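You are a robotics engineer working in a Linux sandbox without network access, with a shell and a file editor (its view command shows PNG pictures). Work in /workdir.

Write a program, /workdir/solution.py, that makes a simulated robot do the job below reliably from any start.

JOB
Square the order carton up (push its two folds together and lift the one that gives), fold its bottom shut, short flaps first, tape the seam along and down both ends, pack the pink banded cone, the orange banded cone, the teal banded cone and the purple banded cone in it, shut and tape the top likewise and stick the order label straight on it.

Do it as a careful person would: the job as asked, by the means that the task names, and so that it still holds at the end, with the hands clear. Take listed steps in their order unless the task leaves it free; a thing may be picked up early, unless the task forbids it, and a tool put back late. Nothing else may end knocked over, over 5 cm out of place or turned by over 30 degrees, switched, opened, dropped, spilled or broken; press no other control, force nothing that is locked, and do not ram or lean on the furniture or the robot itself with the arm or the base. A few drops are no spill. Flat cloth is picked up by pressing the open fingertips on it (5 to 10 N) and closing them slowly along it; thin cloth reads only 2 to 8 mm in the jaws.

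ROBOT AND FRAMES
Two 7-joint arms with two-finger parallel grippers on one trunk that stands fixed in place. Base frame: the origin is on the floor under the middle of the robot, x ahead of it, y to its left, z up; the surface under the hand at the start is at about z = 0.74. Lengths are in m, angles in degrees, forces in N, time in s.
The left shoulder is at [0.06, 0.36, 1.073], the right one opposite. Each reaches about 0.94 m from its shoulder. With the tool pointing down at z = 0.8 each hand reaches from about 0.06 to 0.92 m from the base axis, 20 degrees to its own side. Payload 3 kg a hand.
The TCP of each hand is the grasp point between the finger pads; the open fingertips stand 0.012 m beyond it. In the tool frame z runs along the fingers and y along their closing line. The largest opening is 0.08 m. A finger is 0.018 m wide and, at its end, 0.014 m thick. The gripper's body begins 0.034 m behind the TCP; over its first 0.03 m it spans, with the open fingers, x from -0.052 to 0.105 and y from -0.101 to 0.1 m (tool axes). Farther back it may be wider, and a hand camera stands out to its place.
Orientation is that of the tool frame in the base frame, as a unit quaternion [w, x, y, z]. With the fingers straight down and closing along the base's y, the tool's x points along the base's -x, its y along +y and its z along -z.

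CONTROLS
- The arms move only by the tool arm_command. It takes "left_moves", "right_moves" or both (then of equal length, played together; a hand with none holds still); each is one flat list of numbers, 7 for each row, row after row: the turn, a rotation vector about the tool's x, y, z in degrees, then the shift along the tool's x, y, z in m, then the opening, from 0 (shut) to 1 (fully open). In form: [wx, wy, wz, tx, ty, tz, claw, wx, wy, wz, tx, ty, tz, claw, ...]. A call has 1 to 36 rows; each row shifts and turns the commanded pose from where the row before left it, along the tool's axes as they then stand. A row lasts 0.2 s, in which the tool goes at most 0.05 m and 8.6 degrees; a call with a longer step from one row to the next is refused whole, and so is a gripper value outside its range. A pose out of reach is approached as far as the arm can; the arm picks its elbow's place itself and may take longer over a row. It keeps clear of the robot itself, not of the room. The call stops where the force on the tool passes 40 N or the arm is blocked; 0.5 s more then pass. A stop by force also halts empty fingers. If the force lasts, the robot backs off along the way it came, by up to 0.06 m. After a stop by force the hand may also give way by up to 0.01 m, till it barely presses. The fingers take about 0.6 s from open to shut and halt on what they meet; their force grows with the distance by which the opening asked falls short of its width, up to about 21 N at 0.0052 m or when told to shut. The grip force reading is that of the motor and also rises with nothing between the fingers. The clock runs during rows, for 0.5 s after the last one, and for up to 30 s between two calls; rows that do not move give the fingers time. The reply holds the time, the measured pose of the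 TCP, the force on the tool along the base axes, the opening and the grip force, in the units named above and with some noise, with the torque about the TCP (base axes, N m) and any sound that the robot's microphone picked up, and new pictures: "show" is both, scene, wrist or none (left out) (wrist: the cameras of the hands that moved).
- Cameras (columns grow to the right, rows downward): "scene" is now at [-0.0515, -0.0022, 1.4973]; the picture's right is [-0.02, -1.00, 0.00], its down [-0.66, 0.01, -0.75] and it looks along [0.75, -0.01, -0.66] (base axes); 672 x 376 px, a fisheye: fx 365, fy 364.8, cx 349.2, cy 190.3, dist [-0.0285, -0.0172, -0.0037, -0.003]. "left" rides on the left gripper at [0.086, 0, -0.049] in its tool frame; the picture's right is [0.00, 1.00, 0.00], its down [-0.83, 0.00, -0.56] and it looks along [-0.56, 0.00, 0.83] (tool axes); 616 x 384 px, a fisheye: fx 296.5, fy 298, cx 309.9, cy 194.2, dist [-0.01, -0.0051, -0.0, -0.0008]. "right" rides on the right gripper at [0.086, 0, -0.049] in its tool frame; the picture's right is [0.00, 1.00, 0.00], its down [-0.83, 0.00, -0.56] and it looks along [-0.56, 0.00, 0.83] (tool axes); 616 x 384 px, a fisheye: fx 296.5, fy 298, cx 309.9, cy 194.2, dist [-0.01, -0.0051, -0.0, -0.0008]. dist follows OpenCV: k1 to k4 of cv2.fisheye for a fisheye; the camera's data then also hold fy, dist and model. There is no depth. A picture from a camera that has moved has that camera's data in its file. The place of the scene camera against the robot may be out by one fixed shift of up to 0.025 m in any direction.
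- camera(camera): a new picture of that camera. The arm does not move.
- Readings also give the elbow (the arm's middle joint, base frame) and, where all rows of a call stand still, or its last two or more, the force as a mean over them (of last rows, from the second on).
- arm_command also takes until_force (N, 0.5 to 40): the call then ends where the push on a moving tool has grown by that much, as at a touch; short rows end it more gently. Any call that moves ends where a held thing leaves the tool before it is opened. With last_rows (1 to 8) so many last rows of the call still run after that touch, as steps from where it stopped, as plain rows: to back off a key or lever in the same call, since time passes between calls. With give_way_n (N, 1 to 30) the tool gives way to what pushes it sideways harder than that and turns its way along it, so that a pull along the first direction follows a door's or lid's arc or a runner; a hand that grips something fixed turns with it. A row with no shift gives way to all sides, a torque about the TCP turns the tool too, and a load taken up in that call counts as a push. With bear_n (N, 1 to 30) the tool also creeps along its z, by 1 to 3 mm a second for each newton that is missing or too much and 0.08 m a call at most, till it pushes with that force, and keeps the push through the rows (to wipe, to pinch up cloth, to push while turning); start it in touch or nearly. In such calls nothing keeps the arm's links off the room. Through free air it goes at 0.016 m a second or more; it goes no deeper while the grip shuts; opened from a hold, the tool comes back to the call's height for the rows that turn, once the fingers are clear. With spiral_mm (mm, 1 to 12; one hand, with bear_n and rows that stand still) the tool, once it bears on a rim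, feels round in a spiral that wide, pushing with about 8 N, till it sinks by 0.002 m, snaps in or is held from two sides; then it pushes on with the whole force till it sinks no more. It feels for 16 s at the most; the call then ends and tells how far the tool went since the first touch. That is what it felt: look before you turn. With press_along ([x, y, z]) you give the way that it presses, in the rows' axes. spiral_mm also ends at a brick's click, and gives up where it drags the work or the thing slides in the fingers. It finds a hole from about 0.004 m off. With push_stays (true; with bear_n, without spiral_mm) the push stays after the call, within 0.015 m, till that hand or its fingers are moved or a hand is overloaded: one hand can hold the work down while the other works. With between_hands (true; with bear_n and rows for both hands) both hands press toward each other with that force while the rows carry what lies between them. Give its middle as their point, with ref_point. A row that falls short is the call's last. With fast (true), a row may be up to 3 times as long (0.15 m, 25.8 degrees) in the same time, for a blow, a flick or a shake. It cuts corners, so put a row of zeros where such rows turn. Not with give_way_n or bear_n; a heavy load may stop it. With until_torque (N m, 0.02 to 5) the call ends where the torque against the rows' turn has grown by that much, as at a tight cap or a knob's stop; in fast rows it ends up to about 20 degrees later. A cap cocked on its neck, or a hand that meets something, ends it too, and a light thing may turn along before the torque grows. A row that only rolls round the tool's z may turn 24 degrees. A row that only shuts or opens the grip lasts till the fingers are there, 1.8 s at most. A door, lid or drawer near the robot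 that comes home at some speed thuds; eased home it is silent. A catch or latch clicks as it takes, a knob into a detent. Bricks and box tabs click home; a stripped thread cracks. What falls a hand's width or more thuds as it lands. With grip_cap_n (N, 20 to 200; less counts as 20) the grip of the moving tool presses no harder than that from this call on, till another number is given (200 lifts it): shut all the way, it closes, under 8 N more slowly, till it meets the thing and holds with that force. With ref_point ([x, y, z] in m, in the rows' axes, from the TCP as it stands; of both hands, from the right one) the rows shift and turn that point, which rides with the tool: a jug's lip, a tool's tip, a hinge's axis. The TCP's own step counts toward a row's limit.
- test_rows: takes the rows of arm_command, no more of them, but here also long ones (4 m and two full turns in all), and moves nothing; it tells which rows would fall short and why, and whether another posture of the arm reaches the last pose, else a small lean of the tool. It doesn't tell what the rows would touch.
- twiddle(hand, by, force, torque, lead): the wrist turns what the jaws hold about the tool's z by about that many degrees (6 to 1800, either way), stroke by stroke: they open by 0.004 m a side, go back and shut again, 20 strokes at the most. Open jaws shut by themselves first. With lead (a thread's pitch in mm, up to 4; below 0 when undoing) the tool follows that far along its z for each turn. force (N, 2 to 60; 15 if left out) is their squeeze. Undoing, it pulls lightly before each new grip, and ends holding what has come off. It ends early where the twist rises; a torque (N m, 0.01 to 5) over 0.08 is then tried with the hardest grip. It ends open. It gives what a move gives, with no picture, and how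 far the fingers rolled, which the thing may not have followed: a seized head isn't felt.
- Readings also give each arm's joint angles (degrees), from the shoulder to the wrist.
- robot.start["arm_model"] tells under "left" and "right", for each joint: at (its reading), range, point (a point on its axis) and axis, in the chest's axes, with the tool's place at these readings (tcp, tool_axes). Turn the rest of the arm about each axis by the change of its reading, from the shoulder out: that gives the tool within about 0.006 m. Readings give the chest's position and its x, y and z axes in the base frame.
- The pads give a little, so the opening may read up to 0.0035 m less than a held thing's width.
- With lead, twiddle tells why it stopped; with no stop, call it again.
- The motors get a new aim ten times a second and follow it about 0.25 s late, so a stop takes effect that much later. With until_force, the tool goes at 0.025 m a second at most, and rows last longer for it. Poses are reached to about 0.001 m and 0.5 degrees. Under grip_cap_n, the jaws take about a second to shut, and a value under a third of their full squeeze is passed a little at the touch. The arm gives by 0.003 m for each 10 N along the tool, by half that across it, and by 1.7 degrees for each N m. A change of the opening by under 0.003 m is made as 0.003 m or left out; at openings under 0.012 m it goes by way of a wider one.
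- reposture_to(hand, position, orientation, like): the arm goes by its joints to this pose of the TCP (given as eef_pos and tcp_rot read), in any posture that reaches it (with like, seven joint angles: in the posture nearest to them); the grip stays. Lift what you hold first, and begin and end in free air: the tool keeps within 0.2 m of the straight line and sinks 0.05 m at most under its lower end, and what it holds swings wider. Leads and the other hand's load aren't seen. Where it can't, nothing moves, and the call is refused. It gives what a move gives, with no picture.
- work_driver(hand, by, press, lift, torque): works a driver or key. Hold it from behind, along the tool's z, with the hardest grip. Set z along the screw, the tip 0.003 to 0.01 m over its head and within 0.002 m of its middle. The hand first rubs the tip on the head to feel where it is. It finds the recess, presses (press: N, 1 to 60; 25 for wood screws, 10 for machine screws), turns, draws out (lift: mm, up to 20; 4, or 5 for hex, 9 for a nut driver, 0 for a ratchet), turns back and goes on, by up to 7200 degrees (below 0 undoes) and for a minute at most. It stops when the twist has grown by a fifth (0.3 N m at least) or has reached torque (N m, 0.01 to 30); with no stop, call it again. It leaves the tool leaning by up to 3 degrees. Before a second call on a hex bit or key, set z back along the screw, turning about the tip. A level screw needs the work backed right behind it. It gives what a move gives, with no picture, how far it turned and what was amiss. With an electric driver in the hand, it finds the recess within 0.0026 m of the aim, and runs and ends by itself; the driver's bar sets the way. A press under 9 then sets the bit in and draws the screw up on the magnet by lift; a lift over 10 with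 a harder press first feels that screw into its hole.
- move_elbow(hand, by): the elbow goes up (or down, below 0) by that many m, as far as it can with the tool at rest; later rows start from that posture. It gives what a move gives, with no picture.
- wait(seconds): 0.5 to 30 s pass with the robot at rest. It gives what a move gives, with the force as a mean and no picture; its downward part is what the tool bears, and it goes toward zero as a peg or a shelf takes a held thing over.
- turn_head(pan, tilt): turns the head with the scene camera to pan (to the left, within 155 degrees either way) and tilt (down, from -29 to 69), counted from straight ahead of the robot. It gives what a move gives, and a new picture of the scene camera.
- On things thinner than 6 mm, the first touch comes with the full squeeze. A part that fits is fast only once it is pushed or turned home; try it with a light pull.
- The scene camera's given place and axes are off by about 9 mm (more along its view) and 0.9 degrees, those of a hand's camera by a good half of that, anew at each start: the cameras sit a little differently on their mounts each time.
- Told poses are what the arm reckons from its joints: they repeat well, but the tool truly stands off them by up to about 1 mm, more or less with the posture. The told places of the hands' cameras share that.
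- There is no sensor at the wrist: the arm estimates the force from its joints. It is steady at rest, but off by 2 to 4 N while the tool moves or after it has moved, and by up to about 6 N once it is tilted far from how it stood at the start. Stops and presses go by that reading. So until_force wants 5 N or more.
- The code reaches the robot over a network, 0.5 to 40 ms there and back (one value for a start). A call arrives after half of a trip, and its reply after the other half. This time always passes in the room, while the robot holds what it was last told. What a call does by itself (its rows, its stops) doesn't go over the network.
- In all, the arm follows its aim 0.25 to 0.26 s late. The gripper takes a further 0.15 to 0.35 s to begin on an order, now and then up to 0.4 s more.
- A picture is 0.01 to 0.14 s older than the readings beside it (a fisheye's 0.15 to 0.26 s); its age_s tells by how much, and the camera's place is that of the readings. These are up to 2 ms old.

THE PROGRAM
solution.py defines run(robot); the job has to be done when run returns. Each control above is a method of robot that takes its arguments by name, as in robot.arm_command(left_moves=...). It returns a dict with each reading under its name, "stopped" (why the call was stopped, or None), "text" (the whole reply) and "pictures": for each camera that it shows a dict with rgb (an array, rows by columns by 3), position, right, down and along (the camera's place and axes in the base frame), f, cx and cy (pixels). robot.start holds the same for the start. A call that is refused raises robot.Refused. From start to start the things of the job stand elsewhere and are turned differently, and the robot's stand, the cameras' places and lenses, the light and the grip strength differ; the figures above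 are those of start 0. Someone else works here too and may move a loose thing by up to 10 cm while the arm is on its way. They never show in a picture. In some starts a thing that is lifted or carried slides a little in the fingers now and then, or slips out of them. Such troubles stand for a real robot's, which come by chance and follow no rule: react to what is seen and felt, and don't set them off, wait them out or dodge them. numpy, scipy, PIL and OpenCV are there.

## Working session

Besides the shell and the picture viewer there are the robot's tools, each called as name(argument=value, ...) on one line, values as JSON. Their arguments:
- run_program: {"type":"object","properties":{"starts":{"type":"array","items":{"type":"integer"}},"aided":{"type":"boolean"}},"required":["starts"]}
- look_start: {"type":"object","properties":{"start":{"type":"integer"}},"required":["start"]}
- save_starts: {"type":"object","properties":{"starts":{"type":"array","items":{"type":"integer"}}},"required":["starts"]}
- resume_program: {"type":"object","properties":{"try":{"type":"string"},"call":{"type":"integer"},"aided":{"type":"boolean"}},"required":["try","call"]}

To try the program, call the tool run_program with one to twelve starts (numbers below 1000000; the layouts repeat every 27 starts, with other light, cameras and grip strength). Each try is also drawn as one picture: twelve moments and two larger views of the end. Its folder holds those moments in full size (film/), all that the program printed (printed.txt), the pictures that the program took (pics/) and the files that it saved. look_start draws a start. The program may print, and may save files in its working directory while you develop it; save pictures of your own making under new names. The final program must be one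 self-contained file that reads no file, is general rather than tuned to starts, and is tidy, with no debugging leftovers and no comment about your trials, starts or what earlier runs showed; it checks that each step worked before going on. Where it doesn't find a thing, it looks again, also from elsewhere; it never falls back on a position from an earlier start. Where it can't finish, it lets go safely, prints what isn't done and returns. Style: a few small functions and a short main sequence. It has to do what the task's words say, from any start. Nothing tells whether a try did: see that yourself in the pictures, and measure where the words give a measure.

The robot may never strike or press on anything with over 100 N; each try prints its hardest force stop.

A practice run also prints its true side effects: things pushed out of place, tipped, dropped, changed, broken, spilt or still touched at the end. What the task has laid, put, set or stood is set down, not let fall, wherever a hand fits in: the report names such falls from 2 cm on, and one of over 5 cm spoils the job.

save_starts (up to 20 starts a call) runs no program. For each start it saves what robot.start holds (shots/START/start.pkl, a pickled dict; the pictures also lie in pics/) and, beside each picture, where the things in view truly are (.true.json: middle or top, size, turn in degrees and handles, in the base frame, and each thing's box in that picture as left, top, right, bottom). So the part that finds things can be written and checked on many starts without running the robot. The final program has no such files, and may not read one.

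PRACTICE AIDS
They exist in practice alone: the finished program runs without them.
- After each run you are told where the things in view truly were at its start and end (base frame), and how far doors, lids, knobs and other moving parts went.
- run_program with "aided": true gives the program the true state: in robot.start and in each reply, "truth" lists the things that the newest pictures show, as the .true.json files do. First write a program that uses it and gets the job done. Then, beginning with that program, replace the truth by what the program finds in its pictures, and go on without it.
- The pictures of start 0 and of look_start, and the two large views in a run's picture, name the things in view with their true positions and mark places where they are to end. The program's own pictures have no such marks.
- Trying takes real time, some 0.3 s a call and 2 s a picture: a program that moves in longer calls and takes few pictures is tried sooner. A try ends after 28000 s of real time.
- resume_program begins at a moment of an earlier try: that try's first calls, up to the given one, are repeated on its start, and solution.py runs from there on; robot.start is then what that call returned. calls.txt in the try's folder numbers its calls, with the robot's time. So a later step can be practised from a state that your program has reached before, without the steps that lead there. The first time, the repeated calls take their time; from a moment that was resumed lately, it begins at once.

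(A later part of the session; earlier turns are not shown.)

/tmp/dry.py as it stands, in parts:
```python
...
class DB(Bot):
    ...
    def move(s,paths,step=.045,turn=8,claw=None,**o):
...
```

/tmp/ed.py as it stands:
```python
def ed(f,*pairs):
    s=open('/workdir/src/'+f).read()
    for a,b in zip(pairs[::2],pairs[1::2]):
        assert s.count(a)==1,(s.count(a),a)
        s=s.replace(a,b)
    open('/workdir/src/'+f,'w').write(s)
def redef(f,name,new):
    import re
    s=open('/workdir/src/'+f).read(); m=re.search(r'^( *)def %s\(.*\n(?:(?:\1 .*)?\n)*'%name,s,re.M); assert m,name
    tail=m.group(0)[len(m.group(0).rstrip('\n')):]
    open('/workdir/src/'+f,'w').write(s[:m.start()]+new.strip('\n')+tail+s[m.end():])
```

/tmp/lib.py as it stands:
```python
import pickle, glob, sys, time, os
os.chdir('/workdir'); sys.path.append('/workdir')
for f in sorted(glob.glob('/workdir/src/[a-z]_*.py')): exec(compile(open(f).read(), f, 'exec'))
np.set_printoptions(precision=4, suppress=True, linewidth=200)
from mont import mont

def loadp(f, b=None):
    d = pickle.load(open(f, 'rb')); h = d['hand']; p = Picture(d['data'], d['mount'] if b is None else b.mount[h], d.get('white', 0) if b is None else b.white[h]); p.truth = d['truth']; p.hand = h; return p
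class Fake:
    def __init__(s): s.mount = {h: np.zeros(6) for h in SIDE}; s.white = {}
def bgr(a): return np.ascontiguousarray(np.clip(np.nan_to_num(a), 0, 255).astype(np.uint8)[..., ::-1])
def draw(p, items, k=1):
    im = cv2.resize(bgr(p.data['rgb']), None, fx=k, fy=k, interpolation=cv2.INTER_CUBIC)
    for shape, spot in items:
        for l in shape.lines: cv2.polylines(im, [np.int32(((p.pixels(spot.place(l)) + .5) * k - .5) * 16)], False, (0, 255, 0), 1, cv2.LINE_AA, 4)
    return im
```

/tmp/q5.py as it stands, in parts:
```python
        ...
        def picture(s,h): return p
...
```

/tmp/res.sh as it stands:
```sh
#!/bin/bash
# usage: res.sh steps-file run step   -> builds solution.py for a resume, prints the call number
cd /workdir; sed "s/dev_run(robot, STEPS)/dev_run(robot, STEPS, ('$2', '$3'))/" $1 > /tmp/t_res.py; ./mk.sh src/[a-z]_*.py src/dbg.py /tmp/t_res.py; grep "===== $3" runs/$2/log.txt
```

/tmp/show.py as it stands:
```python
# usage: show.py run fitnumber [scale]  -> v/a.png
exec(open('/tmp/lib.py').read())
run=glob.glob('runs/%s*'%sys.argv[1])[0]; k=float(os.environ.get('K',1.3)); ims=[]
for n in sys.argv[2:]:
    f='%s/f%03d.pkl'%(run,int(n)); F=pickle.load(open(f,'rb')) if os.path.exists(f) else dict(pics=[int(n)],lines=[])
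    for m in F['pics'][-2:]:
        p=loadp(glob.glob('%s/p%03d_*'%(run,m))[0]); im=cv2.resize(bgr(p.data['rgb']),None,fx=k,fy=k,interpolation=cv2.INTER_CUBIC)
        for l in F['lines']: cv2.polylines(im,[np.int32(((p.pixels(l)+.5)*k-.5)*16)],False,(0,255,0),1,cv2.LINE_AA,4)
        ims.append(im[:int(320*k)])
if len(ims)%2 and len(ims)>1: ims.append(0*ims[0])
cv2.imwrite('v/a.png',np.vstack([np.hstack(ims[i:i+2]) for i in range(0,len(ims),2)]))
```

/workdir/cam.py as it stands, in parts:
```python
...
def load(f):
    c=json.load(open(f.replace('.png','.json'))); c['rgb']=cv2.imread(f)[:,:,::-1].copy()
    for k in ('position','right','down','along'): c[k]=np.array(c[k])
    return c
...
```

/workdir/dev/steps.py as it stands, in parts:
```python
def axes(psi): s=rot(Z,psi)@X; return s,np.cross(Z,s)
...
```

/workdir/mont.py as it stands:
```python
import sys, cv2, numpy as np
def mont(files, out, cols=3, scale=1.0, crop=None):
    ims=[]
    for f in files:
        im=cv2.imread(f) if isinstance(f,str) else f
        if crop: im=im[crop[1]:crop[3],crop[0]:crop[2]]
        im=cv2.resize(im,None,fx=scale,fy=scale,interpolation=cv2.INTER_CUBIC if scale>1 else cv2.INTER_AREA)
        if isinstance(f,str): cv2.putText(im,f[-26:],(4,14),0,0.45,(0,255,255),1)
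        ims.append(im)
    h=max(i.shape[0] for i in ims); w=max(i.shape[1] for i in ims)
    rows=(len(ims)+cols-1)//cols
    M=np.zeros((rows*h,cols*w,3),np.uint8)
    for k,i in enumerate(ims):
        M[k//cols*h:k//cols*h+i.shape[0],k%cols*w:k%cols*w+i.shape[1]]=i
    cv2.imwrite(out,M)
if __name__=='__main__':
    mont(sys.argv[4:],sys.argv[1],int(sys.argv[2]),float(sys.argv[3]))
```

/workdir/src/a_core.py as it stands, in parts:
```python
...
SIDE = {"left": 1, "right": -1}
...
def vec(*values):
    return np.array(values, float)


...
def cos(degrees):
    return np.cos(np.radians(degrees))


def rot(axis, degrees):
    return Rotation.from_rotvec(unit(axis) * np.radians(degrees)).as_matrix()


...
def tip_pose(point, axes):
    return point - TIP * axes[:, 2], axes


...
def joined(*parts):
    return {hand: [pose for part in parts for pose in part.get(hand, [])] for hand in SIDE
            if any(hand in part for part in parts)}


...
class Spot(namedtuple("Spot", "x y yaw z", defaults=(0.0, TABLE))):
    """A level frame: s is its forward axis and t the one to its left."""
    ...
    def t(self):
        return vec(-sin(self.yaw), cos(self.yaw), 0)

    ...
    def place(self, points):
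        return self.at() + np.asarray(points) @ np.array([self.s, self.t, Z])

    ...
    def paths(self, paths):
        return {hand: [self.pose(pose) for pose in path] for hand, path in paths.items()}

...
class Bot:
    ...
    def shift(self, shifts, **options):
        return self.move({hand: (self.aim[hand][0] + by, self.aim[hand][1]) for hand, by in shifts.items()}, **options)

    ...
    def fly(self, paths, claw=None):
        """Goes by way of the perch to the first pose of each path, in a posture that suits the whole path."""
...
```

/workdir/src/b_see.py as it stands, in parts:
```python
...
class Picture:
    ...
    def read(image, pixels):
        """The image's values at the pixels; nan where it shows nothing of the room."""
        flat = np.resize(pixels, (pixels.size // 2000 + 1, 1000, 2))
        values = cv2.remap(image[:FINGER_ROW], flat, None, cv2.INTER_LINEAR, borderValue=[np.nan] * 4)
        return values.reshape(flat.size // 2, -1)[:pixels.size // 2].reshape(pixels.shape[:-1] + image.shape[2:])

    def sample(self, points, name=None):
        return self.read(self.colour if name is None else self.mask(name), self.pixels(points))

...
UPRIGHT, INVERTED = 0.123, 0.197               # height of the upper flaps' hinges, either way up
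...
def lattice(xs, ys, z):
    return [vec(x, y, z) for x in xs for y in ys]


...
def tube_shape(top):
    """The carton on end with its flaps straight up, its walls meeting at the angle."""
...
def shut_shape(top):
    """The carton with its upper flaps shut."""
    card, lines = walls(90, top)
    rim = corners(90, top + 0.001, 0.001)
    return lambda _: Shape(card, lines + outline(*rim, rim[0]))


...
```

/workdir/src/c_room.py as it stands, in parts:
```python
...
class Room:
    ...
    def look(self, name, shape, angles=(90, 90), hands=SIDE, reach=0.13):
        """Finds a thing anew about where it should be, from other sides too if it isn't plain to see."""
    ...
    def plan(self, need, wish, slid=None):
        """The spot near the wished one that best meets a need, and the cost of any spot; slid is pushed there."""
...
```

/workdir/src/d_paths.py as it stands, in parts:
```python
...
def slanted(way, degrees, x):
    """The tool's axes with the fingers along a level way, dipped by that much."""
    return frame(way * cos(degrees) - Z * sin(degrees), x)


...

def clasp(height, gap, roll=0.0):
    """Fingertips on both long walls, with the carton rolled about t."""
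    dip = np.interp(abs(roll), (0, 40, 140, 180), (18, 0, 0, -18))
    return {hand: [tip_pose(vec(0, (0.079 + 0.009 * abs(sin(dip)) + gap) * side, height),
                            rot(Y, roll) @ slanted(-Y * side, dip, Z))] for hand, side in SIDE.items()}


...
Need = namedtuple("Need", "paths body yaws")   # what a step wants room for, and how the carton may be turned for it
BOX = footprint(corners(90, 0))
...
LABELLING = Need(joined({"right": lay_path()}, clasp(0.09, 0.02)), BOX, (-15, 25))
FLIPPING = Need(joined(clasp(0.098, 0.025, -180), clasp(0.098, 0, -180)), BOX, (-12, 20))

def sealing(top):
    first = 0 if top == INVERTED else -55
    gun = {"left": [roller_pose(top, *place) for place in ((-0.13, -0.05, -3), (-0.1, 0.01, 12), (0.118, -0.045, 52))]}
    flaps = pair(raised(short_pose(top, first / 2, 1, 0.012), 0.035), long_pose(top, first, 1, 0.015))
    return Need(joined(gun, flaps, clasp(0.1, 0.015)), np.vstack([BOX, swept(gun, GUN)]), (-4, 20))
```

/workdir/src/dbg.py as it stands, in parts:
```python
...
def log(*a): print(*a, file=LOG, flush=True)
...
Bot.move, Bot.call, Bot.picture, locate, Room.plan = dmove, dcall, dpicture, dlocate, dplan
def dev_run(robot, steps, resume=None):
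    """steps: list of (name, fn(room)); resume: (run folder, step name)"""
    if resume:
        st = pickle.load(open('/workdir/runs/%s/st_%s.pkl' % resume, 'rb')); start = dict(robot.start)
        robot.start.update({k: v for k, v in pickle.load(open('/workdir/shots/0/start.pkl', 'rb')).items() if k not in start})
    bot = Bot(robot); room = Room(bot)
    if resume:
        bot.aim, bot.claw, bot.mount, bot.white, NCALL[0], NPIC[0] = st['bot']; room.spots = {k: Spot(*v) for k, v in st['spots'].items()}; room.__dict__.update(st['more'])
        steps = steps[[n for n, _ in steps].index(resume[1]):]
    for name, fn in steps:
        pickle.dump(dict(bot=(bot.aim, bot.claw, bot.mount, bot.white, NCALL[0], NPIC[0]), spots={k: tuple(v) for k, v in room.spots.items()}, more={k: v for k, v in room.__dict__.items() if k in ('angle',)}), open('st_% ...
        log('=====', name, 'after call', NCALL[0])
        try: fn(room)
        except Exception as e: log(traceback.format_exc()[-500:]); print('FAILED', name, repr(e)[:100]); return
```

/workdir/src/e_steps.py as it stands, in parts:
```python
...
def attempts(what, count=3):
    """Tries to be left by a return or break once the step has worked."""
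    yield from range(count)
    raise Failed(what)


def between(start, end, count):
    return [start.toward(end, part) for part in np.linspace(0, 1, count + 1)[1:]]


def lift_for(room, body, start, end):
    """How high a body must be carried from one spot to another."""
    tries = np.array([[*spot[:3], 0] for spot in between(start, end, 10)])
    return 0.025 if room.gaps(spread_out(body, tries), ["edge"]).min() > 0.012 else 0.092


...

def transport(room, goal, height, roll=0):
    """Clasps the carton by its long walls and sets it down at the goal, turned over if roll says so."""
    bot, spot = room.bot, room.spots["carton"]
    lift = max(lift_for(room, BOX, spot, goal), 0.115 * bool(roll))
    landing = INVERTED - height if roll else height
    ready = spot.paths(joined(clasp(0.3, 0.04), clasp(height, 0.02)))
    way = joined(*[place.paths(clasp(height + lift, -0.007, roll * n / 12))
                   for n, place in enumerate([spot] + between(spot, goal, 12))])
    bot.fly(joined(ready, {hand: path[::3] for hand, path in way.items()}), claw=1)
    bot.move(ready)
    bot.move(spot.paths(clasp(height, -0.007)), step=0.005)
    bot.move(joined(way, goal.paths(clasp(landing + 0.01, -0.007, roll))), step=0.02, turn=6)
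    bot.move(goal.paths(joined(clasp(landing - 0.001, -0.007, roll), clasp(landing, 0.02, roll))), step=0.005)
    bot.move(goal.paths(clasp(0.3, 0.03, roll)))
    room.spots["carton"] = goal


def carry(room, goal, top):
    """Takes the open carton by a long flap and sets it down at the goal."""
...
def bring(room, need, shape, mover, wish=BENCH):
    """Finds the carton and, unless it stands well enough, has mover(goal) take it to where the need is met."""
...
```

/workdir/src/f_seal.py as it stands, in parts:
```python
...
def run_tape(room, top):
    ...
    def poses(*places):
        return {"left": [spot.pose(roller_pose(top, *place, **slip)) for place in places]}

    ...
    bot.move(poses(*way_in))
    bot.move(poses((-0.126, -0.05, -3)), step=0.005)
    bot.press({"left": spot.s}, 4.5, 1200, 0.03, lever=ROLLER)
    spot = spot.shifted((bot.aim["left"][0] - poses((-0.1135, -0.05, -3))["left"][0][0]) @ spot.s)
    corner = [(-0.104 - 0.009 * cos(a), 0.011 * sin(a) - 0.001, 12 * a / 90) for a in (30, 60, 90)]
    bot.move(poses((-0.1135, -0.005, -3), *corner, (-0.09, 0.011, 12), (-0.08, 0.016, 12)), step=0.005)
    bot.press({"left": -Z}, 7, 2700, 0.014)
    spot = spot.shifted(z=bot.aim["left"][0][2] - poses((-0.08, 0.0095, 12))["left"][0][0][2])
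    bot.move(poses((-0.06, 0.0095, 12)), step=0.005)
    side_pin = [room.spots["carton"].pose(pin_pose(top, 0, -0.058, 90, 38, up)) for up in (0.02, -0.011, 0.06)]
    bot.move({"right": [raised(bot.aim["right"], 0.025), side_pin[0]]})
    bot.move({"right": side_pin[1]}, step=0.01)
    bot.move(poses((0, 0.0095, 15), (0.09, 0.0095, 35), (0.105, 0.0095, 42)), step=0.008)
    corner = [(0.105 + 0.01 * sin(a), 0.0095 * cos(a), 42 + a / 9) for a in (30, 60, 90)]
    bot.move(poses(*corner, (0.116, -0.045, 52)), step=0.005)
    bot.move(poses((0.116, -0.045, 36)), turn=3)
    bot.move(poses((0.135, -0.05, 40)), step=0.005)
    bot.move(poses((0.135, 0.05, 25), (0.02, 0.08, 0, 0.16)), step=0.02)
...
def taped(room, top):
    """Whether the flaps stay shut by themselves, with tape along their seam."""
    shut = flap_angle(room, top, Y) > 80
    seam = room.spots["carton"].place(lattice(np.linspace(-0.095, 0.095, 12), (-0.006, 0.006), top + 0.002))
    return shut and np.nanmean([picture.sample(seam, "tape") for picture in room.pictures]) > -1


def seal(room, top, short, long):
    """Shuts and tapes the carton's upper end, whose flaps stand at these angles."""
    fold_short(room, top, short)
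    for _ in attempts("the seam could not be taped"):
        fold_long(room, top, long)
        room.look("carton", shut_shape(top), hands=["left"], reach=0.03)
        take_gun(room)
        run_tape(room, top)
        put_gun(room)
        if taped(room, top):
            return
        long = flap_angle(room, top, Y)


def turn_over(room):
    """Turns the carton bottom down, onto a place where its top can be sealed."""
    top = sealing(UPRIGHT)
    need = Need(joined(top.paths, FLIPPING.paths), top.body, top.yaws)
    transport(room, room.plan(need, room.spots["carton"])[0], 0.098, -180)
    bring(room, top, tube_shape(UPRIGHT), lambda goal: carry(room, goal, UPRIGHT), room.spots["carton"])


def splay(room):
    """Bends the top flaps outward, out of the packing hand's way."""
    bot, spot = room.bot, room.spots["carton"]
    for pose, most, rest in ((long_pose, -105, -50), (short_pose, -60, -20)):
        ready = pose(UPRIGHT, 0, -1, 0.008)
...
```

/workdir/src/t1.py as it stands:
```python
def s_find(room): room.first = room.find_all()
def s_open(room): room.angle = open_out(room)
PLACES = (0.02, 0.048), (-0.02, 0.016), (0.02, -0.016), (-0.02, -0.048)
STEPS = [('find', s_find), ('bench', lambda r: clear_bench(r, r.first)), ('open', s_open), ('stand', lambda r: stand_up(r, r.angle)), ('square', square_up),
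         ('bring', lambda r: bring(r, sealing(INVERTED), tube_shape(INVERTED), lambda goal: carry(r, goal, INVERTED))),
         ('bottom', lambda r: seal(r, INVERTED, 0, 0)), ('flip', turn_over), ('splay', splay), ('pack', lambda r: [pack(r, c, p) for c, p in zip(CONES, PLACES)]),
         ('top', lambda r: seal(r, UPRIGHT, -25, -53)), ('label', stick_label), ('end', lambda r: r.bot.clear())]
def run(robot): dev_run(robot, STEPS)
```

```bash
cd /workdir; for r in 031 032 034; do echo == $r; tail -8 runs/${r}_start16/solution.py | cut -c1-200; cut -c1-200 runs/${r}_start16/printed.txt | tail -22; done; grep -h stand_up runs/050*/log.txt | cut -c1-140
```

```text
== 031
    b.mv('right',A(.5,-.2,1.1))
    G=rot(Z,2); p=A(.6125,.3665,.77)
    b.mv('left',*gun_pose(c+t*.2+Z*.05,t,0)); swing(b,'left',p+Z*.25,G@DOWN); b.mv('left',p+Z*.02,G@DOWN); b.mv('left',p,G@DOWN,step=.005); gs(b); b.mv('left',None,None,.8); b.mv('left',p+Z*.25,None,1
    try:
        swing(b,'left',*look_pose(c+s*.19+t*.12+Z*.03,c+s*.1-Z*.03,-t*.3-Z)); b.pic('left')
        b.mv('left',b.pose('left')[0]+t*.1+Z*.08)
    except robot.Refused as e: print(e)
    flip(b,c,s)
[283.8] r p[ 0.6365 -0.0268  0.9372] e[ 4.1 -6.9  0.3] a0.3 F[  0.2 -21.   -2. ] o0.08 g0.1  
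     F [-4.6, 21.8, 1.1] [0.2, -21.0, -1.9]
     bbf=90.3 btf=0.9 bw=90.2 fbf=90.3 ftf=1.1 lbf=90.0 lw=89.8 rbf=90.0 rw=89.8 [0.606, 0.063, 0.931] -162.0
[287.9] l p[0.5841 0.1479 0.989 ] e[3.6 4.9 9. ] a19.5 F[2.1 2.7 3.4] o0.0794 g0.1 stopped in row 13 (left hand): the force on the tool passed its limit at 42 N (the readings are from after the 
[287.9] r p[ 0.6389 -0.0195  0.9901] e[ 7.4 -2.5 10.1] a20.7 F[-9.7  1.2 -1.9] o0.0796 g0.0 stopped in row 13 (left hand): the force on the tool passed its limit at 42 N (the readings are from after t
     F [2.9, 2.5, 0.3] [-9.0, -0.7, -1.3]
     bbf=90.3 btf=0.8 bw=90.2 fbf=90.3 ftf=-0.8 lbf=90.0 lw=89.8 rbf=90.0 rw=89.8 [0.565, 0.05, 0.932] -162.0
[293.0] l p[0.5785 0.1501 0.9052] e[-1.1  4.2 -1.7] a1.2 F[-0.8 10.9 -0.4] o0.08 g0.1  
[293.0] r p[ 0.6337 -0.0254  0.9052] e[ 1.3 -5.5 -1.7] a0.7 F[-2.8 -9.7 -2.7] o0.08 g0.1  
     F [-0.7, 10.6, -0.5] [-3.7, -10.3, -3.9]
     bbf=90.2 btf=0.8 bw=90.2 fbf=90.3 ftf=-0.5 lbf=90.0 ltf=-0.9 lw=89.8 rbf=90.0 [0.531, 0.04, 0.949] -163.0
[295.6] l p[0.5788 0.1489 0.8173] e[-0.8  3.   0.4] a0.8 F[-3.  18.4  1. ] o0.08 g0.0  
[295.6] r p[ 0.6353 -0.0244  0.8189] e[ 2.9 -4.5  2. ] a0.8 F[  0.8 -18.3   0.1] o0.08 g0.1  
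[296.9] l p[0.5793 0.1495 0.7999] e[-0.3  3.6  0. ] a0.4 F[-5.1 25.   2. ] o0.08 g0.1  
[296.9] r p[ 0.6343 -0.0243  0.799 ] e[ 1.9 -4.4 -0.9] a0.5 F[  1.2 -24.6   0.1] o0.08 g0.1  
     F [-5.2, 25.1, 1.5] [1.3, -24.4, -0.5]
     bbf=90.2 btf=0.8 bw=90.2 fbf=90.3 ftf=-0.5 lbf=90.0 lw=89.8 rbf=90.0 rw=89.8 None None
[299.5] l p[0.5732 0.158  0.8001] e[  1.9 -13.6   0.2] a2.0 F[ 4.2 -0.2  2.5] o0.08 g0.0  
[299.5] r p[ 0.6333 -0.0293  0.799 ] e[-7.4 16.3 -0.9] a1.6 F[-6.2  0.3 -1. ] o0.08 g0.2  
[301.4] l p[0.561  0.2005 1.0574] e[-1.2  0.3  0.5] a0.3 F[ 3.1 -0.6  1.1] o0.08 g0.1  
[301.4] r p[ 0.649  -0.0747  1.0574] e[-0.8 -0.5  0.5] a0.3 F[-5.9 -0.5 -1.2] o0.08 g0.0  
     bbf=90.2 btf=0.8 bw=90.2 fbf=90.3 ftf=-0.5 lbf=90.0 rbf=90.0 rtf=0.9 rw=89.8 None None
== 032
    both(b,[at(a) for a in range(15,106,15)],step=.02); ff(b); walls(b)
    both(b,[at(a) for a in (90,70)]+[at(50,.01,.1)],step=.02); walls(b)
def run(robot):
    b = Bot(robot)
    c=A(.606,.063,.937); s,t=axes(17.7)
    flip(b,c,s)
    c,s,t=boxf(b,.125); b.tr('top flap'); b.tr('inside')
    splay(b,c,s); b.tr('cone')
[301.0] r p[ 0.5256 -0.0309  0.9713] e[ 1.  -0.5 36.7] a0.4 F[-2.1  1.1  3.2] o0.08 g0.1 stopped in row 5 (left hand): the force on the tool passed its limit at 40 N (the readings are from after the  
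[302.1] l p[0.4878 0.0953 0.9712] e[ 23.8 -67.  107.7] a1.4 F[ 2.7 -1.8  4.9] o0.08 g0.1 stopped in row 3 (right hand): the force on the tool passed its limit at 58 N (the readings are from after the 
[302.1] r p[ 0.5266 -0.0301  0.9716] e[-19.4  68.2 108.1] a0.7 F[-2.  -0.1  6.1] o0.08 g0.1 stopped in row 3 (right hand): the force on the tool passed its limit at 58 N (the readings are from after t
     F [2.7, -1.6, 5.4] [-2.1, 0.7, 6.0]
     bbf=90.2 btf=0.2 bw=90.3 fbf=90.3 ftf=0.6 lbf=90.0 lw=89.8 rbf=90.0 rtf=0.8 rw=89.7 None None
[304.1] l p[0.4875 0.0984 0.9706] e[ 16.2 -40.5 -58.1] a2.5 F[ 1.  -0.4  3.5] o0.08 g0.1 stopped in row 3 (right hand): the force on the tool passed its limit at 44 N (the readings are from after the 
[304.1] r p[ 0.5285 -0.0306  0.9716] e[-10.2  44.3 -57.1] a1.1 F[-1.5 -0.3  5.8] o0.08 g0.0 stopped in row 3 (right hand): the force on the tool passed its limit at 44 N (the readings are from after t
     bbf=90.2 btf=0.2 bw=90.9 fbf=90.3 ftf=0.6 lbf=89.9 lw=89.1 rbf=89.9 rtf=0.8 rw=89.1 None None
[305.2] l p[0.4577 0.1939 0.9696] e[ 0.2  0.1 -1. ] a0.5 F[ 1.5 -1.7 -0.3] o0.08 g0.0  
[305.2] r p[ 0.5587 -0.1275  0.9694] e[ 0.2 -1.5 -2.2] a0.2 F[-2.5  0.4 -0.7] o0.08 g0.2  
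[307.6] swing left like [ 27.  23.   0.  97.   4.  64. -67.] got [27.1, 23.5, -0.2, 96.5, 4.2, 63.6, -67.6] e[ 0.4 -0.2  0.1] 
[309.9] swing right like [ 50.  -7.   0. 140.  -4.  43. -35.] got [48.4, -7.0, 1.6, 139.7, -3.6, 43.0, -35.0] e[-0.1  0.  -0. ] 
[311.5] l p[0.6344 0.0561 0.9277] e[0.2 0.3 0.6] a0.4 F[ 0.3 -0.1  0.8] o0.08 g0.0  
[311.5] r p[0.376  0.0091 0.9293] e[0.2 0.9 2.2] a0.7 F[-3.1  0.2  5.2] o0.08 g0.0  
[313.6] l p[0.7098 0.0791 0.8584] e[ 0.6 -0.3  0.8] a0.3 F[ 0.3 -1.4  0.7] o0.08 g0.1  
[313.6] r p[ 0.3006 -0.0153  0.8582] e[-0.2  0.1  0.6] a0.2 F[-1.1  0.1  0.5] o0.08 g0.0  
     F [0.1, -1.4, 0.6] [-1.1, 0.3, 0.1]
     bbf=90.1 bw=90.9 fbf=90.2 ftf=0.6 lbf=89.9 ltf=1.2 lw=89.1 rbf=89.9 rtf=23.7 rw=89.1 None None
[317.2] l p[0.6862 0.0724 1.0207] e[ 0.5  0.4 -0.1] a0.4 F[ 0.5 -0.1  0.2] o0.08 g0.2  
[317.2] r p[ 0.3251 -0.0078  1.0211] e[0.8 0.2 0.3] a0.3 F[-0.7  1.2 -1.2] o0.08 g0.1  
     bbf=90.1 bw=90.9 fbf=90.2 ftf=0.6 lbf=89.9 ltf=1.2 lw=89.1 rbf=89.9 rtf=23.7 rw=89.1 None None
   T {'name': 'teal banded cone', 'centre': [0.482, -0.264, 0.787], 'size': [0.046, 0.044, 0.095], 'yaw': 120.0, 'tilt': 0, 'foot_top_z': [0.74, 0.835]}
== 034
    both(b,[at(a) for a in (90,70)]+[at(50,.01,.1)],step=.02); walls(b)
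def run(robot):
    b = Bot(robot)
    c=A(.606,.063,.937); s,t=axes(17.7)
    flip(b,c,s)
    assert b.truth['order carton back top flap']['centre'][2]>.89
    c,s,t=boxf(b,.125); b.tr('top flap'); b.tr('inside')
    splay(b,c,s); b.tr('cone')
     F [3.0, -1.5, 4.3] [-2.0, -0.1, 2.8]
     bbf=90.2 btf=-101.3 bw=90.2 fbf=90.2 ftf=-101.6 ltf=-0.8 lw=89.8 rbf=89.9 rtf=0.7 rw=89.8 None None
[308.9] l p[0.5635 0.167  1.0295] e[ 0.2 -0.2  0.8] a0.1 F[ 1.8 -1.2  0.4] o0.08 g0.0  
[308.9] r p[ 0.6314 -0.0463  1.0294] e[-0.3 -0.1  0.7] a0.2 F[-0.8  0.9 -0.8] o0.08 g0.0  
     bbf=90.1 btf=-53.1 bw=90.2 fbf=90.2 ftf=-53.3 ltf=-0.8 lw=89.8 rbf=89.9 rtf=0.7 rw=89.8 None None
[310.1] l p[0.5328 0.263  1.0289] e[-0.   0.5  0.2] a0.3 F[ 0.5 -1.5  1.6] o0.08 g0.2  
[310.1] r p[ 0.6624 -0.1414  1.0292] e[0.2 0.1 0.5] a0.2 F[-1.7  0.5 -0.3] o0.08 g0.0  
[312.7] swing left like [ 22.  38.   0.  73.   3.  73. -72.] got [21.1, 38.1, 0.8, 73.1, 2.8, 72.8, -71.4] e[ 0.4  0.  -0.2] 
[314.9] swing right like [ 45.   6.   0. 123.  -3.  46. -41.] got [39.2, 6.4, 5.5, 123.2, -4.1, 46.1, -40.4] e[ 0.2  0.2 -0.2] 
[316.4] l p[0.7268 0.0846 0.928 ] e[ 0.2 -0.4  0.9] a0.0 F[ 0.3 -0.6  1.4] o0.08 g0.1  
[316.4] r p[0.4684 0.0361 0.9277] e[0.  0.1 0.6] a0.2 F[-1.1 -0.1  0.4] o0.08 g0.0  
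[318.6] l p[0.8017 0.109  0.8596] e[0.2 0.1 2. ] a0.2 F[ 0.5 -1.6  4.9] o0.08 g0.0  
[318.6] r p[0.3933 0.013  0.8596] e[-0.2  0.9  2. ] a0.5 F[-1.1 -0.3  3.6] o0.08 g0.0  
     F [-0.2, -1.5, 5.0] [-1.0, -0.3, 3.9]
     btf=-53.0 bw=90.2 fbf=90.2 ftf=-53.1 ltf=-100.0 lw=89.8 rbf=89.9 rtf=-99.1 rw=89.8 None None
[322.2] l p[0.7782 0.1011 1.0202] e[ 0.2 -0.3 -0.6] a0.0 F[-0.8 -0.4  0.1] o0.08 g0.1  
[322.2] r p[0.4176 0.0195 1.021 ] e[ 0.6 -0.1  0.2] a0.1 F[-1.2  0.3 -0.3] o0.08 g0.0  
     btf=-53.0 bw=90.2 ftf=-53.1 ltf=-52.4 lw=89.8 rbf=89.9 rtf=-52.1 rw=89.8 [0.595, 0.061, 0.748] 18.0
   T {'name': 'pink banded cone', 'centre': [0.682, -0.276, 0.787], 'size': [0.046, 0.044, 0.095], 'yaw': -107.0, 'tilt': 0, 'foot_top_z': [0.74, 0.835]}
   T {'name': 'orange banded cone', 'centre': [0.563, -0.308, 0.787], 'size': [0.046, 0.044, 0.095], 'yaw': 139.0, 'tilt': 0, 'foot_top_z': [0.74, 0.835]}
   T {'name': 'teal banded cone', 'centre': [0.482, -0.264, 0.787], 'size': [0.046, 0.044, 0.095], 'yaw': 120.0, 'tilt': 0, 'foot_top_z': [0.74, 0.835]}
   T {'name': 'purple banded cone', 'centre': [0.495, -0.177, 0.787], 'size': [0.046, 0.044, 0.095], 'yaw': -10.0, 'tilt': 0, 'foot_top_z': [0.74, 0.835]}
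```

```bash
cd /workdir; head -32 runs/034_start16/printed.txt | cut -c1-170; echo; head -24 runs/032_start16/printed.txt | cut -c1-170;  grep -A16 "^def flip" runs/032_start16/solution.py | cut -c1-200 | head -9; grep -h "stand_up" runs/04[89]*/log.txt | cut -c1-130
```

```text
[263.9] swing left like [  14   16    0  133   95   45 -141] got [-1.4, -2.3, 3.5, 139.4, 93.9, 65.6, -135.2] e[ 0.4 -0.2 -0.3] 
[269.0] swing right like [  19   35    0  102   66   64 -131] got [1.2, 28.5, 10.3, 97.4, 69.4, 84.3, -125.2] e[ 0.1  0.  -0. ] 
[270.5] l p[0.5715 0.1705 0.8985] e[-0.2 -0.1  0.4] a0.1 F[2.9 0.7 0.5] o0.08 g0.0  
[270.5] r p[ 0.6406 -0.0441  0.8989] e[0.3 0.5 0.8] a0.2 F[-9.8  1.  -1.9] o0.08 g0.0  
[272.3] l p[0.5798 0.1513 0.8982] e[-0.1  6.4  0.1] a0.3 F[-1.1 12.   2.1] o0.08 g0.2  
[272.3] r p[ 0.6362 -0.026   0.8978] e[ 4.1 -7.1 -0.3] a0.3 F[ -4.8 -11.6  -2.6] o0.08 g0.1  
     F [-0.5, 11.5, 1.7] [-4.5, -11.6, -2.6]
     bbf=90.3 btf=0.8 bw=90.2 fbf=90.3 ftf=0.7 lw=89.8 rbf=90.1 rtf=0.9 rw=89.8 [0.608, 0.064, 0.931] -162.0
[274.7] l p[0.579  0.1512 0.9319] e[-0.9  6.3 -1.2] a0.3 F[-1.  10.5 -1.4] o0.08 g0.0  
[274.7] r p[ 0.6353 -0.0264  0.9334] e[ 3.2 -7.5  0.3] a0.3 F[ -4.1 -10.   -1.5] o0.08 g0.1  
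     F [-0.6, 10.7, -1.4] [-4.1, -11.6, -2.3]
     bbf=90.3 btf=0.8 bw=90.2 fbf=90.3 ftf=0.7 lw=89.8 rbf=90.0 rtf=0.9 rw=89.8 [0.607, 0.064, 0.966] -162.0
[279.0] l p[0.5808 0.1491 0.9796] e[ 0.3  6.1 -0.4] a0.1 F[ 0.  12.6 -0.9] o0.08 g0.2  
[279.0] r p[ 0.6356 -0.0249  0.9806] e[ 4.1 -7.9  0.6] a0.7 F[ -7.2 -10.9  -4.5] o0.08 g0.1  
     F [0.1, 13.1, -1.0] [-6.7, -11.0, -5.2]
     bbf=90.3 btf=0.8 bw=90.2 fbf=90.3 ftf=0.7 lbf=90.0 lw=89.8 rbf=90.0 rw=89.8 [0.643, 0.074, 0.98] -78.0
[283.8] l p[0.5801 0.1479 0.9075] e[0.5 2.  0.6] a0.2 F[0.9 1.8 1.9] o0.08 g0.0  
[283.8] r p[ 0.6338 -0.0217  0.9079] e[ 1.4 -1.8  1. ] a0.1 F[-6.6 -1.9 -0.1] o0.08 g0.1  
     F [1.1, 2.1, 1.9] [-6.8, -1.7, 0.0]
     bbf=90.2 btf=6.4 bw=90.2 fbf=90.3 ftf=6.7 ltf=-0.8 lw=89.8 rbf=90.0 rtf=0.7 rw=89.8 None None
[286.2] l p[0.5796 0.1519 0.8618] e[ 0.   6.  44.9] a0.2 F[ 2.9  0.  -0.1] o0.08 g0.0 stopped in row 4 (left hand): the force on the tool passed its limit at 40 N (the re
[286.2] r p[ 0.6368 -0.0274  0.8623] e[ 4.4 -7.5 45.4] a0.3 F[-5.6  0.3 -2.3] o0.08 g0.0 stopped in row 4 (left hand): the force on the tool passed its limit at 40 N (the
[289.3] l p[0.5797 0.1516 0.8004] e[0.1 5.7 0.5] a0.4 F[-1.  11.3  1. ] o0.08 g0.1  
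[289.3] r p[ 0.6361 -0.0273  0.8006] e[ 3.7 -7.4  0.7] a0.5 F[ -3.5 -12.   -2.3] o0.08 g0.0  
     F [-1.0, 11.2, 1.1] [-3.4, -11.8, -2.2]
     bbf=90.2 btf=1.2 bw=90.2 fbf=90.3 ftf=1.1 ltf=-0.8 lw=89.8 rbf=90.0 rtf=0.7 rw=89.8 None None
[292.1] l p[0.5718 0.1714 0.801 ] e[ 0.5 -0.2  1.1] a0.2 F[ 2.7 -0.1  0.4] o0.08 g0.1  
[292.1] r p[ 0.641  -0.0454  0.8003] e[0.3 0.2 0.4] a0.3 F[-8.  -0.1 -2.6] o0.08 g0.0  
[293.8] l p[0.5622 0.2002 1.0574] e[-0.   0.   0.5] a0.5 F[ 1.9 -0.3  0.2] o0.08 g0.1  
[293.8] r p[ 0.6494 -0.0745  1.0568] e[-0.4 -0.3 -0.1] a0.5 F[-6.9 -0.5 -3.6] o0.08 g0.1  
     bbf=90.2 btf=1.2 bw=90.2 fbf=90.3 ftf=1.1 ltf=-0.8 lw=89.8 rtf=0.7 rw=89.8 None None
     bbf=90.2 btf=1.2 bw=90.2 fbf=90.3 ftf=1.1 ltf=-0.8 lw=89.8 rtf=0.7 rw=89.8 None None

[263.4] swing left like [  14   16    0  133   95   45 -141] got [-4.6, -6.9, 12.3, 137.4, 75.6, 51.0, -117.2] e[ 0.4 -0.4  0.1] 
[268.4] swing right like [  19   35    0  102   66   64 -131] got [14.0, 23.0, -0.8, 97.3, 57.4, 76.7, -117.8] e[-0.1  0.   0.1] 
[269.9] l p[0.5715 0.1715 0.9019] e[ 0.2 -0.1  0. ] a0.2 F[ 2.9 -1.2  1.2] o0.08 g0.0  
[269.9] r p[ 0.641  -0.0459  0.9029] e[ 0.3 -0.3  1. ] a0.2 F[-4.7  1.7 -1.7] o0.08 g0.1  
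[271.7] l p[0.5799 0.1521 0.9011] e[ 0.3  6.2 -0.8] a0.4 F[-1.3 11.3 -0.2] o0.08 g0.2  
[271.7] r p[ 0.6359 -0.0272  0.9019] e[ 3.5 -7.3  0. ] a0.3 F[ -2.3 -12.5  -1.9] o0.08 g0.1  
     F [-1.3, 11.3, -0.1] [-2.3, -12.5, -1.9]
     bbf=90.3 bw=90.2 fbf=90.3 ftf=1.2 lbf=90.1 lw=89.8 rbf=90.1 rtf=0.9 rw=89.8 [0.606, 0.063, 0.931] -162.0
[274.1] l p[0.5793 0.1521 0.9358] e[-0.3  6.2 -1.1] a0.4 F[-0.8 11.2 -0.5] o0.08 g0.1  
[274.1] r p[ 0.6363 -0.0269  0.9365] e[ 3.9 -7.  -0.4] a0.3 F[ -2.1 -11.5  -1.7] o0.08 g0.1  
     F [-0.8, 11.2, -0.3] [-2.2, -11.4, -1.5]
     bbf=90.3 bw=90.2 fbf=90.3 ftf=1.2 lbf=90.0 lw=89.8 rbf=90.0 rtf=0.9 rw=89.8 [0.606, 0.063, 0.931] -162.0
[278.8] l p[0.5814 0.1483 0.9817] e[0.9 5.3 1.7] a0.8 F[ 0.4 11.7  8. ] o0.0787 g0.1  
[278.8] r p[ 0.6359 -0.0232  0.9826] e[ 4.4 -6.2  2.6] a0.9 F[-3.2 -9.5  5.5] o0.0787 g0.0  
     F [2.0, 10.3, 6.5] [-3.9, -8.9, 4.3]
     bbf=90.3 bw=90.2 fbf=90.3 ftf=0.8 lbf=90.0 lw=89.8 rbf=90.0 rtf=0.9 rw=89.8 [0.564, 0.05, 0.931] -162.0
[283.3] l p[0.5789 0.1505 0.9062] e[-0.7  4.6 -0.7] a0.8 F[ 0.3  9.  -0.2] o0.08 g0.0  
[283.3] r p[ 0.6346 -0.0255  0.9076] e[ 2.2 -5.6  0.7] a0.8 F[-3.  -8.5 -2.6] o0.08 g0.1  
     F [0.5, 9.0, -0.3] [-4.4, -8.4, -1.5]
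     bbf=90.2 btf=0.2 bw=90.2 fbf=90.3 ftf=0.6 lbf=90.0 lw=89.8 rbf=90.0 rw=89.8 [0.54, 0.043, 0.936] -164.0
[285.9] l p[0.579  0.1503 0.8167] e[-0.6  4.4 -0.2] a0.7 F[-0.9  9.2  1.7] o0.08 g0.1  
[285.9] r p[ 0.6345 -0.0258  0.8179] e[ 2.1 -5.9  1. ] a0.7 F[-3.1 -8.4 -1.5] o0.08 g0.0  
[287.2] l p[0.5798 0.1502 0.8028] e[0.2 4.3 2.9] a0.9 F[ 0.5  8.  10.8] o0.08 g0.0  
[287.2] r p[ 0.6359 -0.0257  0.8055] e[ 3.5 -5.8  5.6] a0.9 F[ -2.8 -11.4   8.9] o0.08 g0.1  
def flip(b,c,s,c2=None,s2=None,grip=.007):
    t=np.cross(Z,s); c2=c if c2 is None else c2; s2=s if s2 is None else s2
    def at(ph,z,gap=-grip,k=0):
        cc=c+(c2-c)*k; ss=unit(s+(s2-s)*k); t=np.cross(Z,ss); out=[]
        for o in (t,-t):
            tau=35*cd(ph); R=rot(t,ph)@frame(-o*cd(tau)-Z*sd(tau),-Z)
            out.append(tip(A(cc[0],cc[1],z)+o*(.079+.009*abs(sd(tau))+gap),R,1))
        return out
    l,r=at(0,1.05,.04); swing(b,'left',*l[:2],like=[14,16,0,133,95,45,-141]); swing(b,'right',*r[:2],like=[19,35,0,102,66,64,-131])
  plan stand_up 559,83,5.9 cost 0.10 here 0.30
  plan stand_up 559,83,-10.0 cost 0.00 here 0.23
[121 203] stand_up | r 406,93,835 e-1,-1,0 a0 F1,4,-1 o48 
[122 204] stand_up | r 406,93,836 e0,-1,0 a1 F1,4,-1 o4 
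[123 208] stand_up | r 538,29,1007 e0,0,0 a0 F-2,2,-2 o3 
[124 209] stand_up | r 597,46,1004 e-1,0,0 a0 F-2,3,-1 o3 
[125 210] stand_up | r 598,46,999 e0,0,9 a0 F0,2,0 o3 STOP stopped in row 1 (right hand): the force on the tool changed by as muc
[126 211] stand_up | r 597,46,999 e-1,0,0 a1 F1,3,-1 o40 
[127 212] stand_up | r 597,47,1059 e-1,1,0 a0 F-1,3,-1 o40 
```

```bash
cd /workdir; cat > /tmp/q7.py <<'E'
exec(open('/tmp/lib.py').read())
F=pickle.load(open('runs/054_start0/f034.pkl','rb')); spot=Spot(*F['fit'][0]); ims=[]
for m in (33,34):
    p=loadp(glob.glob('runs/054*/p%03d_*'%m)[0])
    g=spot.place(lattice(np.linspace(-.095,.095,12),np.arange(-.04,.041,.005),INVERTED+.002)).reshape(12,-1,3)
    print(np.round(np.nanmean(p.sample(g,'tape'),0),2)); c=np.nanmean(p.sample(g),0); print(np.round(np.hypot(c[:,0]-c[:,1],c[:,2]-c[:,1]),2),np.round(np.degrees(np.arctan2(c[:,2]-c[:,1],c[:,0]-c[:,1]))))
E
python3 /tmp/q7.py
```

```text
[0.   0.   0.02 0.67 1.   1.   1.   1.   1.   1.   1.   1.   0.99 0.29 0.   0.   0.  ]
[0.39 0.39 0.4  0.6  0.97 0.99 0.98 0.97 0.97 0.96 0.95 0.94 0.89 0.47 0.39 0.39 0.39] [-60. -60. -60. -61. -65. -65. -65. -65. -65. -65. -65. -64. -64. -60. -60. -60. -60.]
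[0.   0.   0.   0.07 0.99 1.   1.   1.   1.   1.   1.   1.   1.   0.53 0.   0.   0.  ]
[0.41 0.41 0.41 0.45 0.74 0.77 0.78 0.81 0.81 0.82 0.83 0.86 0.87 0.55 0.41 0.41 0.41] [-58. -59. -59. -57. -59. -59. -60. -60. -60. -61. -61. -61. -61. -59. -59. -59. -59.]
```

```bash
cd /workdir; cat > /tmp/e1.py <<'E'
exec(open('/tmp/ed.py').read())
redef('d_paths.py','clasp','''
def clasp(height, gap, roll=0.0):
    """Fingertips on both long walls, nearly level so that their pads bear, with the hands rolled about t."""
    return {hand: [tip_pose(vec(0, (0.08 + gap) * side, height), rot(Y, roll) @ slanted(-Y * side, 7 * cos(roll), Z))]
            for hand, side in SIDE.items()}
''')
ed('d_paths.py','Need(joined(clasp(0.098, 0.025, -180), clasp(0.098, 0, -180)), BOX, (-12, 20))','Need(joined(clasp(0.08, 0.025), clasp(0.08, 0)), BOX, (-12, 20))',
 'joined(gun, flaps, clasp(0.1, 0.015))','joined(gun, flaps, clasp(0.117, 0.015, -180) if top == INVERTED else {})')
redef('e_steps.py','transport','''
def transport(room, goal, height, roll=0):
    """Clasps the carton by its long walls and sets it down at the goal; the hands start rolled by roll and end upright."""
    bot, spot = room.bot, room.spots["carton"]
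    lift = max(lift_for(room, BOX, spot, goal), 0.1 * bool(roll))
    landing = INVERTED - height if roll else height
    ready = spot.paths(joined(clasp(0.32, 0.04, roll), clasp(height, 0.022, roll)))
    way = joined(*[place.paths(clasp(height + lift, -0.009, roll * (1 - n / 12)))
                   for n, place in enumerate([spot] + between(spot, goal, 12))])
    bot.fly(joined(ready, {hand: path[::3] for hand, path in way.items()}), claw=1)
    if bot.move(ready) and bot.move(spot.paths(clasp(height, -0.009, roll)), step=0.005):
        bot.move(joined(way, goal.paths(clasp(landing + 0.025, -0.009))), step=0.02, turn=6)
        bot.move(goal.paths(clasp(landing - 0.003, -0.009)), until_force=7)
        room.spots["carton"] = goal
    bot.shift({hand: -0.03 * axes[:, 2] for hand, (_, axes) in bot.aim.items()}, step=0.006)
''')
ed('f_seal.py','''    bot.move(poses((-0.06, 0.0095, 12)), step=0.005)
''','')
redef('f_seal.py','taped','''
def tape_on_top(room, top):
    """Whether the last pictures show tape all along the seam of a top at that height."""
    seam = room.spots["carton"].place(lattice(np.linspace(-0.095, 0.095, 12), (-0.006, 0.006), top + 0.002))
    return np.nanmean([picture.sample(seam, "tape") for picture in room.pictures]) > 0.8
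''')
ed('f_seal.py','''        if taped(room, top):
''','''        room.look("carton", shut_shape(top))
        if tape_on_top(room, top):
''')
redef('f_seal.py','turn_over','''
def turn_over(room):
    """Turns the carton bottom down, onto a place where its top can be sealed."""
    top = sealing(UPRIGHT)
    need = Need(joined(top.paths, FLIPPING.paths), top.body, top.yaws)
    for _ in attempts("the carton could not be turned over"):
        transport(room, room.plan(need, room.spots["carton"])[0], 0.117, -180)
        room.look("carton", tube_shape(UPRIGHT))
        if not tape_on_top(room, INVERTED):
            break
    bring(room, top, tube_shape(UPRIGHT), lambda goal: carry(room, goal, UPRIGHT), room.spots["carton"])
''')
ed('dbg.py',"def dev_run(","""_slip = gun_slip
def gun_slip(bot):
    r = _slip(bot); log('  slip %.1f mm %.1f deg' % (r['slide'] * 1000, r['droop'])); return r
def dev_run(""")
ed('t1.py',"('flip', turn_over)","('flip', lambda r: (r.look('carton', shut_shape(INVERTED)), turn_over(r)))")
E
python3 /tmp/e1.py; /tmp/res.sh src/t1.py 053_start0 flip
```

```text
===== flip after call 259
```

resume_program(try="053_start0", call=259, aided=true)

```text
start 0: the program ran to its end; ended at 540 s after 52 calls; force stops 0; side effects: none; picture: runs/055_start0/film.png
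truly, at the start (base frame, m): pink banded cone middle [0.464, -0.086, 0.787], turned -110.0 degrees; order carton inside top [0.523, 0.246, 0.818], turned -102.0 degrees; orange banded cone middle [0.514, -0.206, 0.787], turned 45.0 degrees; teal banded cone middle [0.559, -0.075, 0.787], turned 72.0 degrees; purple banded cone middle [0.384, -0.12, 0.787], turned 94.0 degrees; order label middle [0.684, -0.153, 0.815], turned -90.0 degrees; label feeder middle [0.71, -0.153, 0.777], turned -90.0 degrees; order carton left bottom flap middle [0.49, 0.284, 0.748], turned to 0.0 degrees (shut 90.0, open 0.0); order carton left wall middle [0.583, 0.264, 0.748], turned to 2.0 degrees (shut 90.0, open 0.0); red tape gun middle [0.549, 0.434, 0.769], turned 1.0 degrees; order carton front bottom flap middle [0.48, 0.255, 0.742], turned to 0.0 degrees (shut 90.0, open 0.0); order carton left top flap middle [0.676, 0.244, 0.748], turned to 0.0 degrees (shut 90.0, open 0.0); order carton front top flap middle [0.673, 0.214, 0.742], turned to 0.0 degrees (shut 90.0, open 0.0); order carton back wall middle [0.545, 0.088, 0.751], turned to 178.0 degrees (shut 90.0, open 0.0); order carton back bottom flap middle [0.449, 0.109, 0.751], turned to 0.0 degrees (shut 90.0, open 0.0); order carton right bottom flap middle [0.446, 0.079, 0.744], turned to -0.0 degrees (shut 90.0, open 0.0)
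truly, at the end (base frame, m): order carton middle [0.497, 0.079, 0.802], turned -4.0 degrees; pink banded cone middle [0.405, -0.469, 0.787], turned -110.0 degrees; order carton inside top [0.491, 0.002, 0.748], turned -4.0 degrees; orange banded cone middle [0.626, -0.468, 0.787], turned 45.0 degrees; teal banded cone middle [0.555, -0.569, 0.787], turned 72.0 degrees; purple banded cone middle [0.514, -0.469, 0.787], turned 94.0 degrees; order label middle [0.684, -0.153, 0.815], turned -90.0 degrees; order carton front top flap middle [0.5, 0.107, 0.888], turned to -48.6 degrees (shut 90.0, open 0.0); order carton back top flap middle [0.477, -0.103, 0.888], turned to -49.0 degrees (shut 90.0, open 0.0); order carton left top flap middle [0.366, 0.013, 0.894], turned to -24.8 degrees (shut 90.0, open 0.0); order carton right top flap middle [0.611, -0.008, 0.894], turned to -25.3 degrees (shut 90.0, open 0.0); order carton back wall middle [0.479, -0.074, 0.802], turned to 87.7 degrees (shut 90.0, open 0.0); order carton left wall middle [0.382, 0.011, 0.802], turned to 92.3 degrees (shut 90.0, open 0.0); order carton right wall middle [0.595, -0.006, 0.802], turned to 92.3 degrees (shut 90.0, open 0.0)
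truly, parts that move: order carton left bottom flap turns from 90 (shut) to 0 (open) degrees: 0 at the start, 0 to 90 on the way, 89.8 at the end; order carton left wall turns from 90 (shut) to 0 (open) degrees: 2 at the start, 2 to 92.3 on the way, 92.3 at the end; order carton front bottom flap turns from 90 (shut) to 0 (open) degrees: 0 at the start, 0 to 90.2 on the way, 90.1 at the end; order carton left top flap turns from 90 (shut) to 0 (open) degrees: 0 at the start, -24.8 to 0 on the way, -24.8 at the end; order carton front top flap turns from 90 (shut) to 0 (open) degrees: 0 at the start, -48.8 to 1 on the way, -48.6 at the end; order carton back wall turns from 90 (shut) to 0 (open) degrees: 178 at the start, 87.7 to 178 on the way, 87.7 at the end; order carton back bottom flap turns from 90 (shut) to 0 (open) degrees: 0 at the start, 0 to 90.3 on the way, 90.1 at the end; order carton right bottom flap turns from 90 (shut) to 0 (open) degrees: -0 at the start, -0 to 90 on the way, 89.8 at the end
FAILED splay Failed('the top flaps would not stay open')
```

```bash
cd /workdir; cut -c1-190 runs/055_start0/log.txt
```

```text
===== flip after call 259
  fit look [33, 34] card 569,83,6.7 a90 c0.98 s0.45 guess 566,106,6.6 true 570,86,6.3 bbf=90 btf=2 bw=88 fbf=90 lbf=90 lw=92 rbf=90 rw=92
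  plan turn_over 490,3,-3.0 cost 0.30 here 4.04
[272 471] turn_over/transport | l 555,196,859 e-1,-1,0 a0 F-4,4,3 o80 | r 582,-30,858 e-1,-1,0 a0 F0,3,-2 o80 
[273 473] turn_over/transport | l 559,174,858 e0,8,0 a0 F-7,19,4 o80 | r 582,-8,858 e3,-9,0 a0 F4,-12,-3 o80 
[275 483] turn_over/transport | l 496,94,845 e2,8,-1 a0 F-3,20,1 o80 | r 486,-89,846 e0,-9,0 a0 F2,-14,-4 o80 
[276 485] turn_over/transport | l 496,95,826 e2,9,8 a0 F-4,5,1 o80 | r 486,-89,827 e1,-9,9 a0 F2,2,-8 o80 STOP stopped in row 1 (left hand): the force on the tool changed by as much
[277 486] turn_over/transport | l 498,124,830 e0,-1,0 a0 F-4,1,1 o80 | r 485,-118,830 e0,0,-1 a0 F2,3,-5 o80 
  fit turn_over/look [35, 36] card 488,2,-4.3 a90 c0.92 s0.48 guess 490,3,-3.0 true 488,4,-2.9 bw=88 lw=92 rw=92
  fit bring/look [37, 38] card 488,1,-4.6 a90 c0.91 s0.48 guess 488,2,-4.3 true 488,4,-2.9 bw=88 lw=92 rw=92
  plan turn_over/bring 488,3,-4.0 cost 0.05 here 0.05
===== splay after call 293
[298 517] splay | l 498,120,999 e0,0,0 a0 F-2,1,0 o80 | r 479,-116,999 e0,0,0 a0 F1,2,-2 o80 
[303 528] splay | l 648,-27,1005 e0,0,0 a0 F-3,-1,0 o80 | r 329,30,1006 e0,-1,0 a0 F1,2,-2 o80 
  fit flap_angle/look [39, 40] card 487,-1,-6.3 a86 c0.90 s0.49 guess 488,1,-4.6 true 488,3,-4.6 btf=-49 bw=88 ftf=-49 ltf=-25 lw=92 rtf=-25 rw=92
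Traceback (most recent call last):
  File "solution.py", line 1309, in dev_run
    try: fn(room)
         ~~^^^^^^
  File "solution.py", line 1191, in splay
    must(flap_angle(room, UPRIGHT, Y) < -35, "the top flaps would not stay open")
    ~~~~^^^^^^^^^^^^^^^^^^^^^^^^^^^^^^^^^^^^^^^^^^^^^^^^^^^^^^^^^^^^^^^^^^^^^^^^^
  File "solution.py", line 842, in must
    raise Failed(what)
<run_path>.Failed: the top flaps would not stay open
```

```bash
cd /workdir; K=1.2 python3 /tmp/show.py 055 40 36
```

```text
(no output)
```

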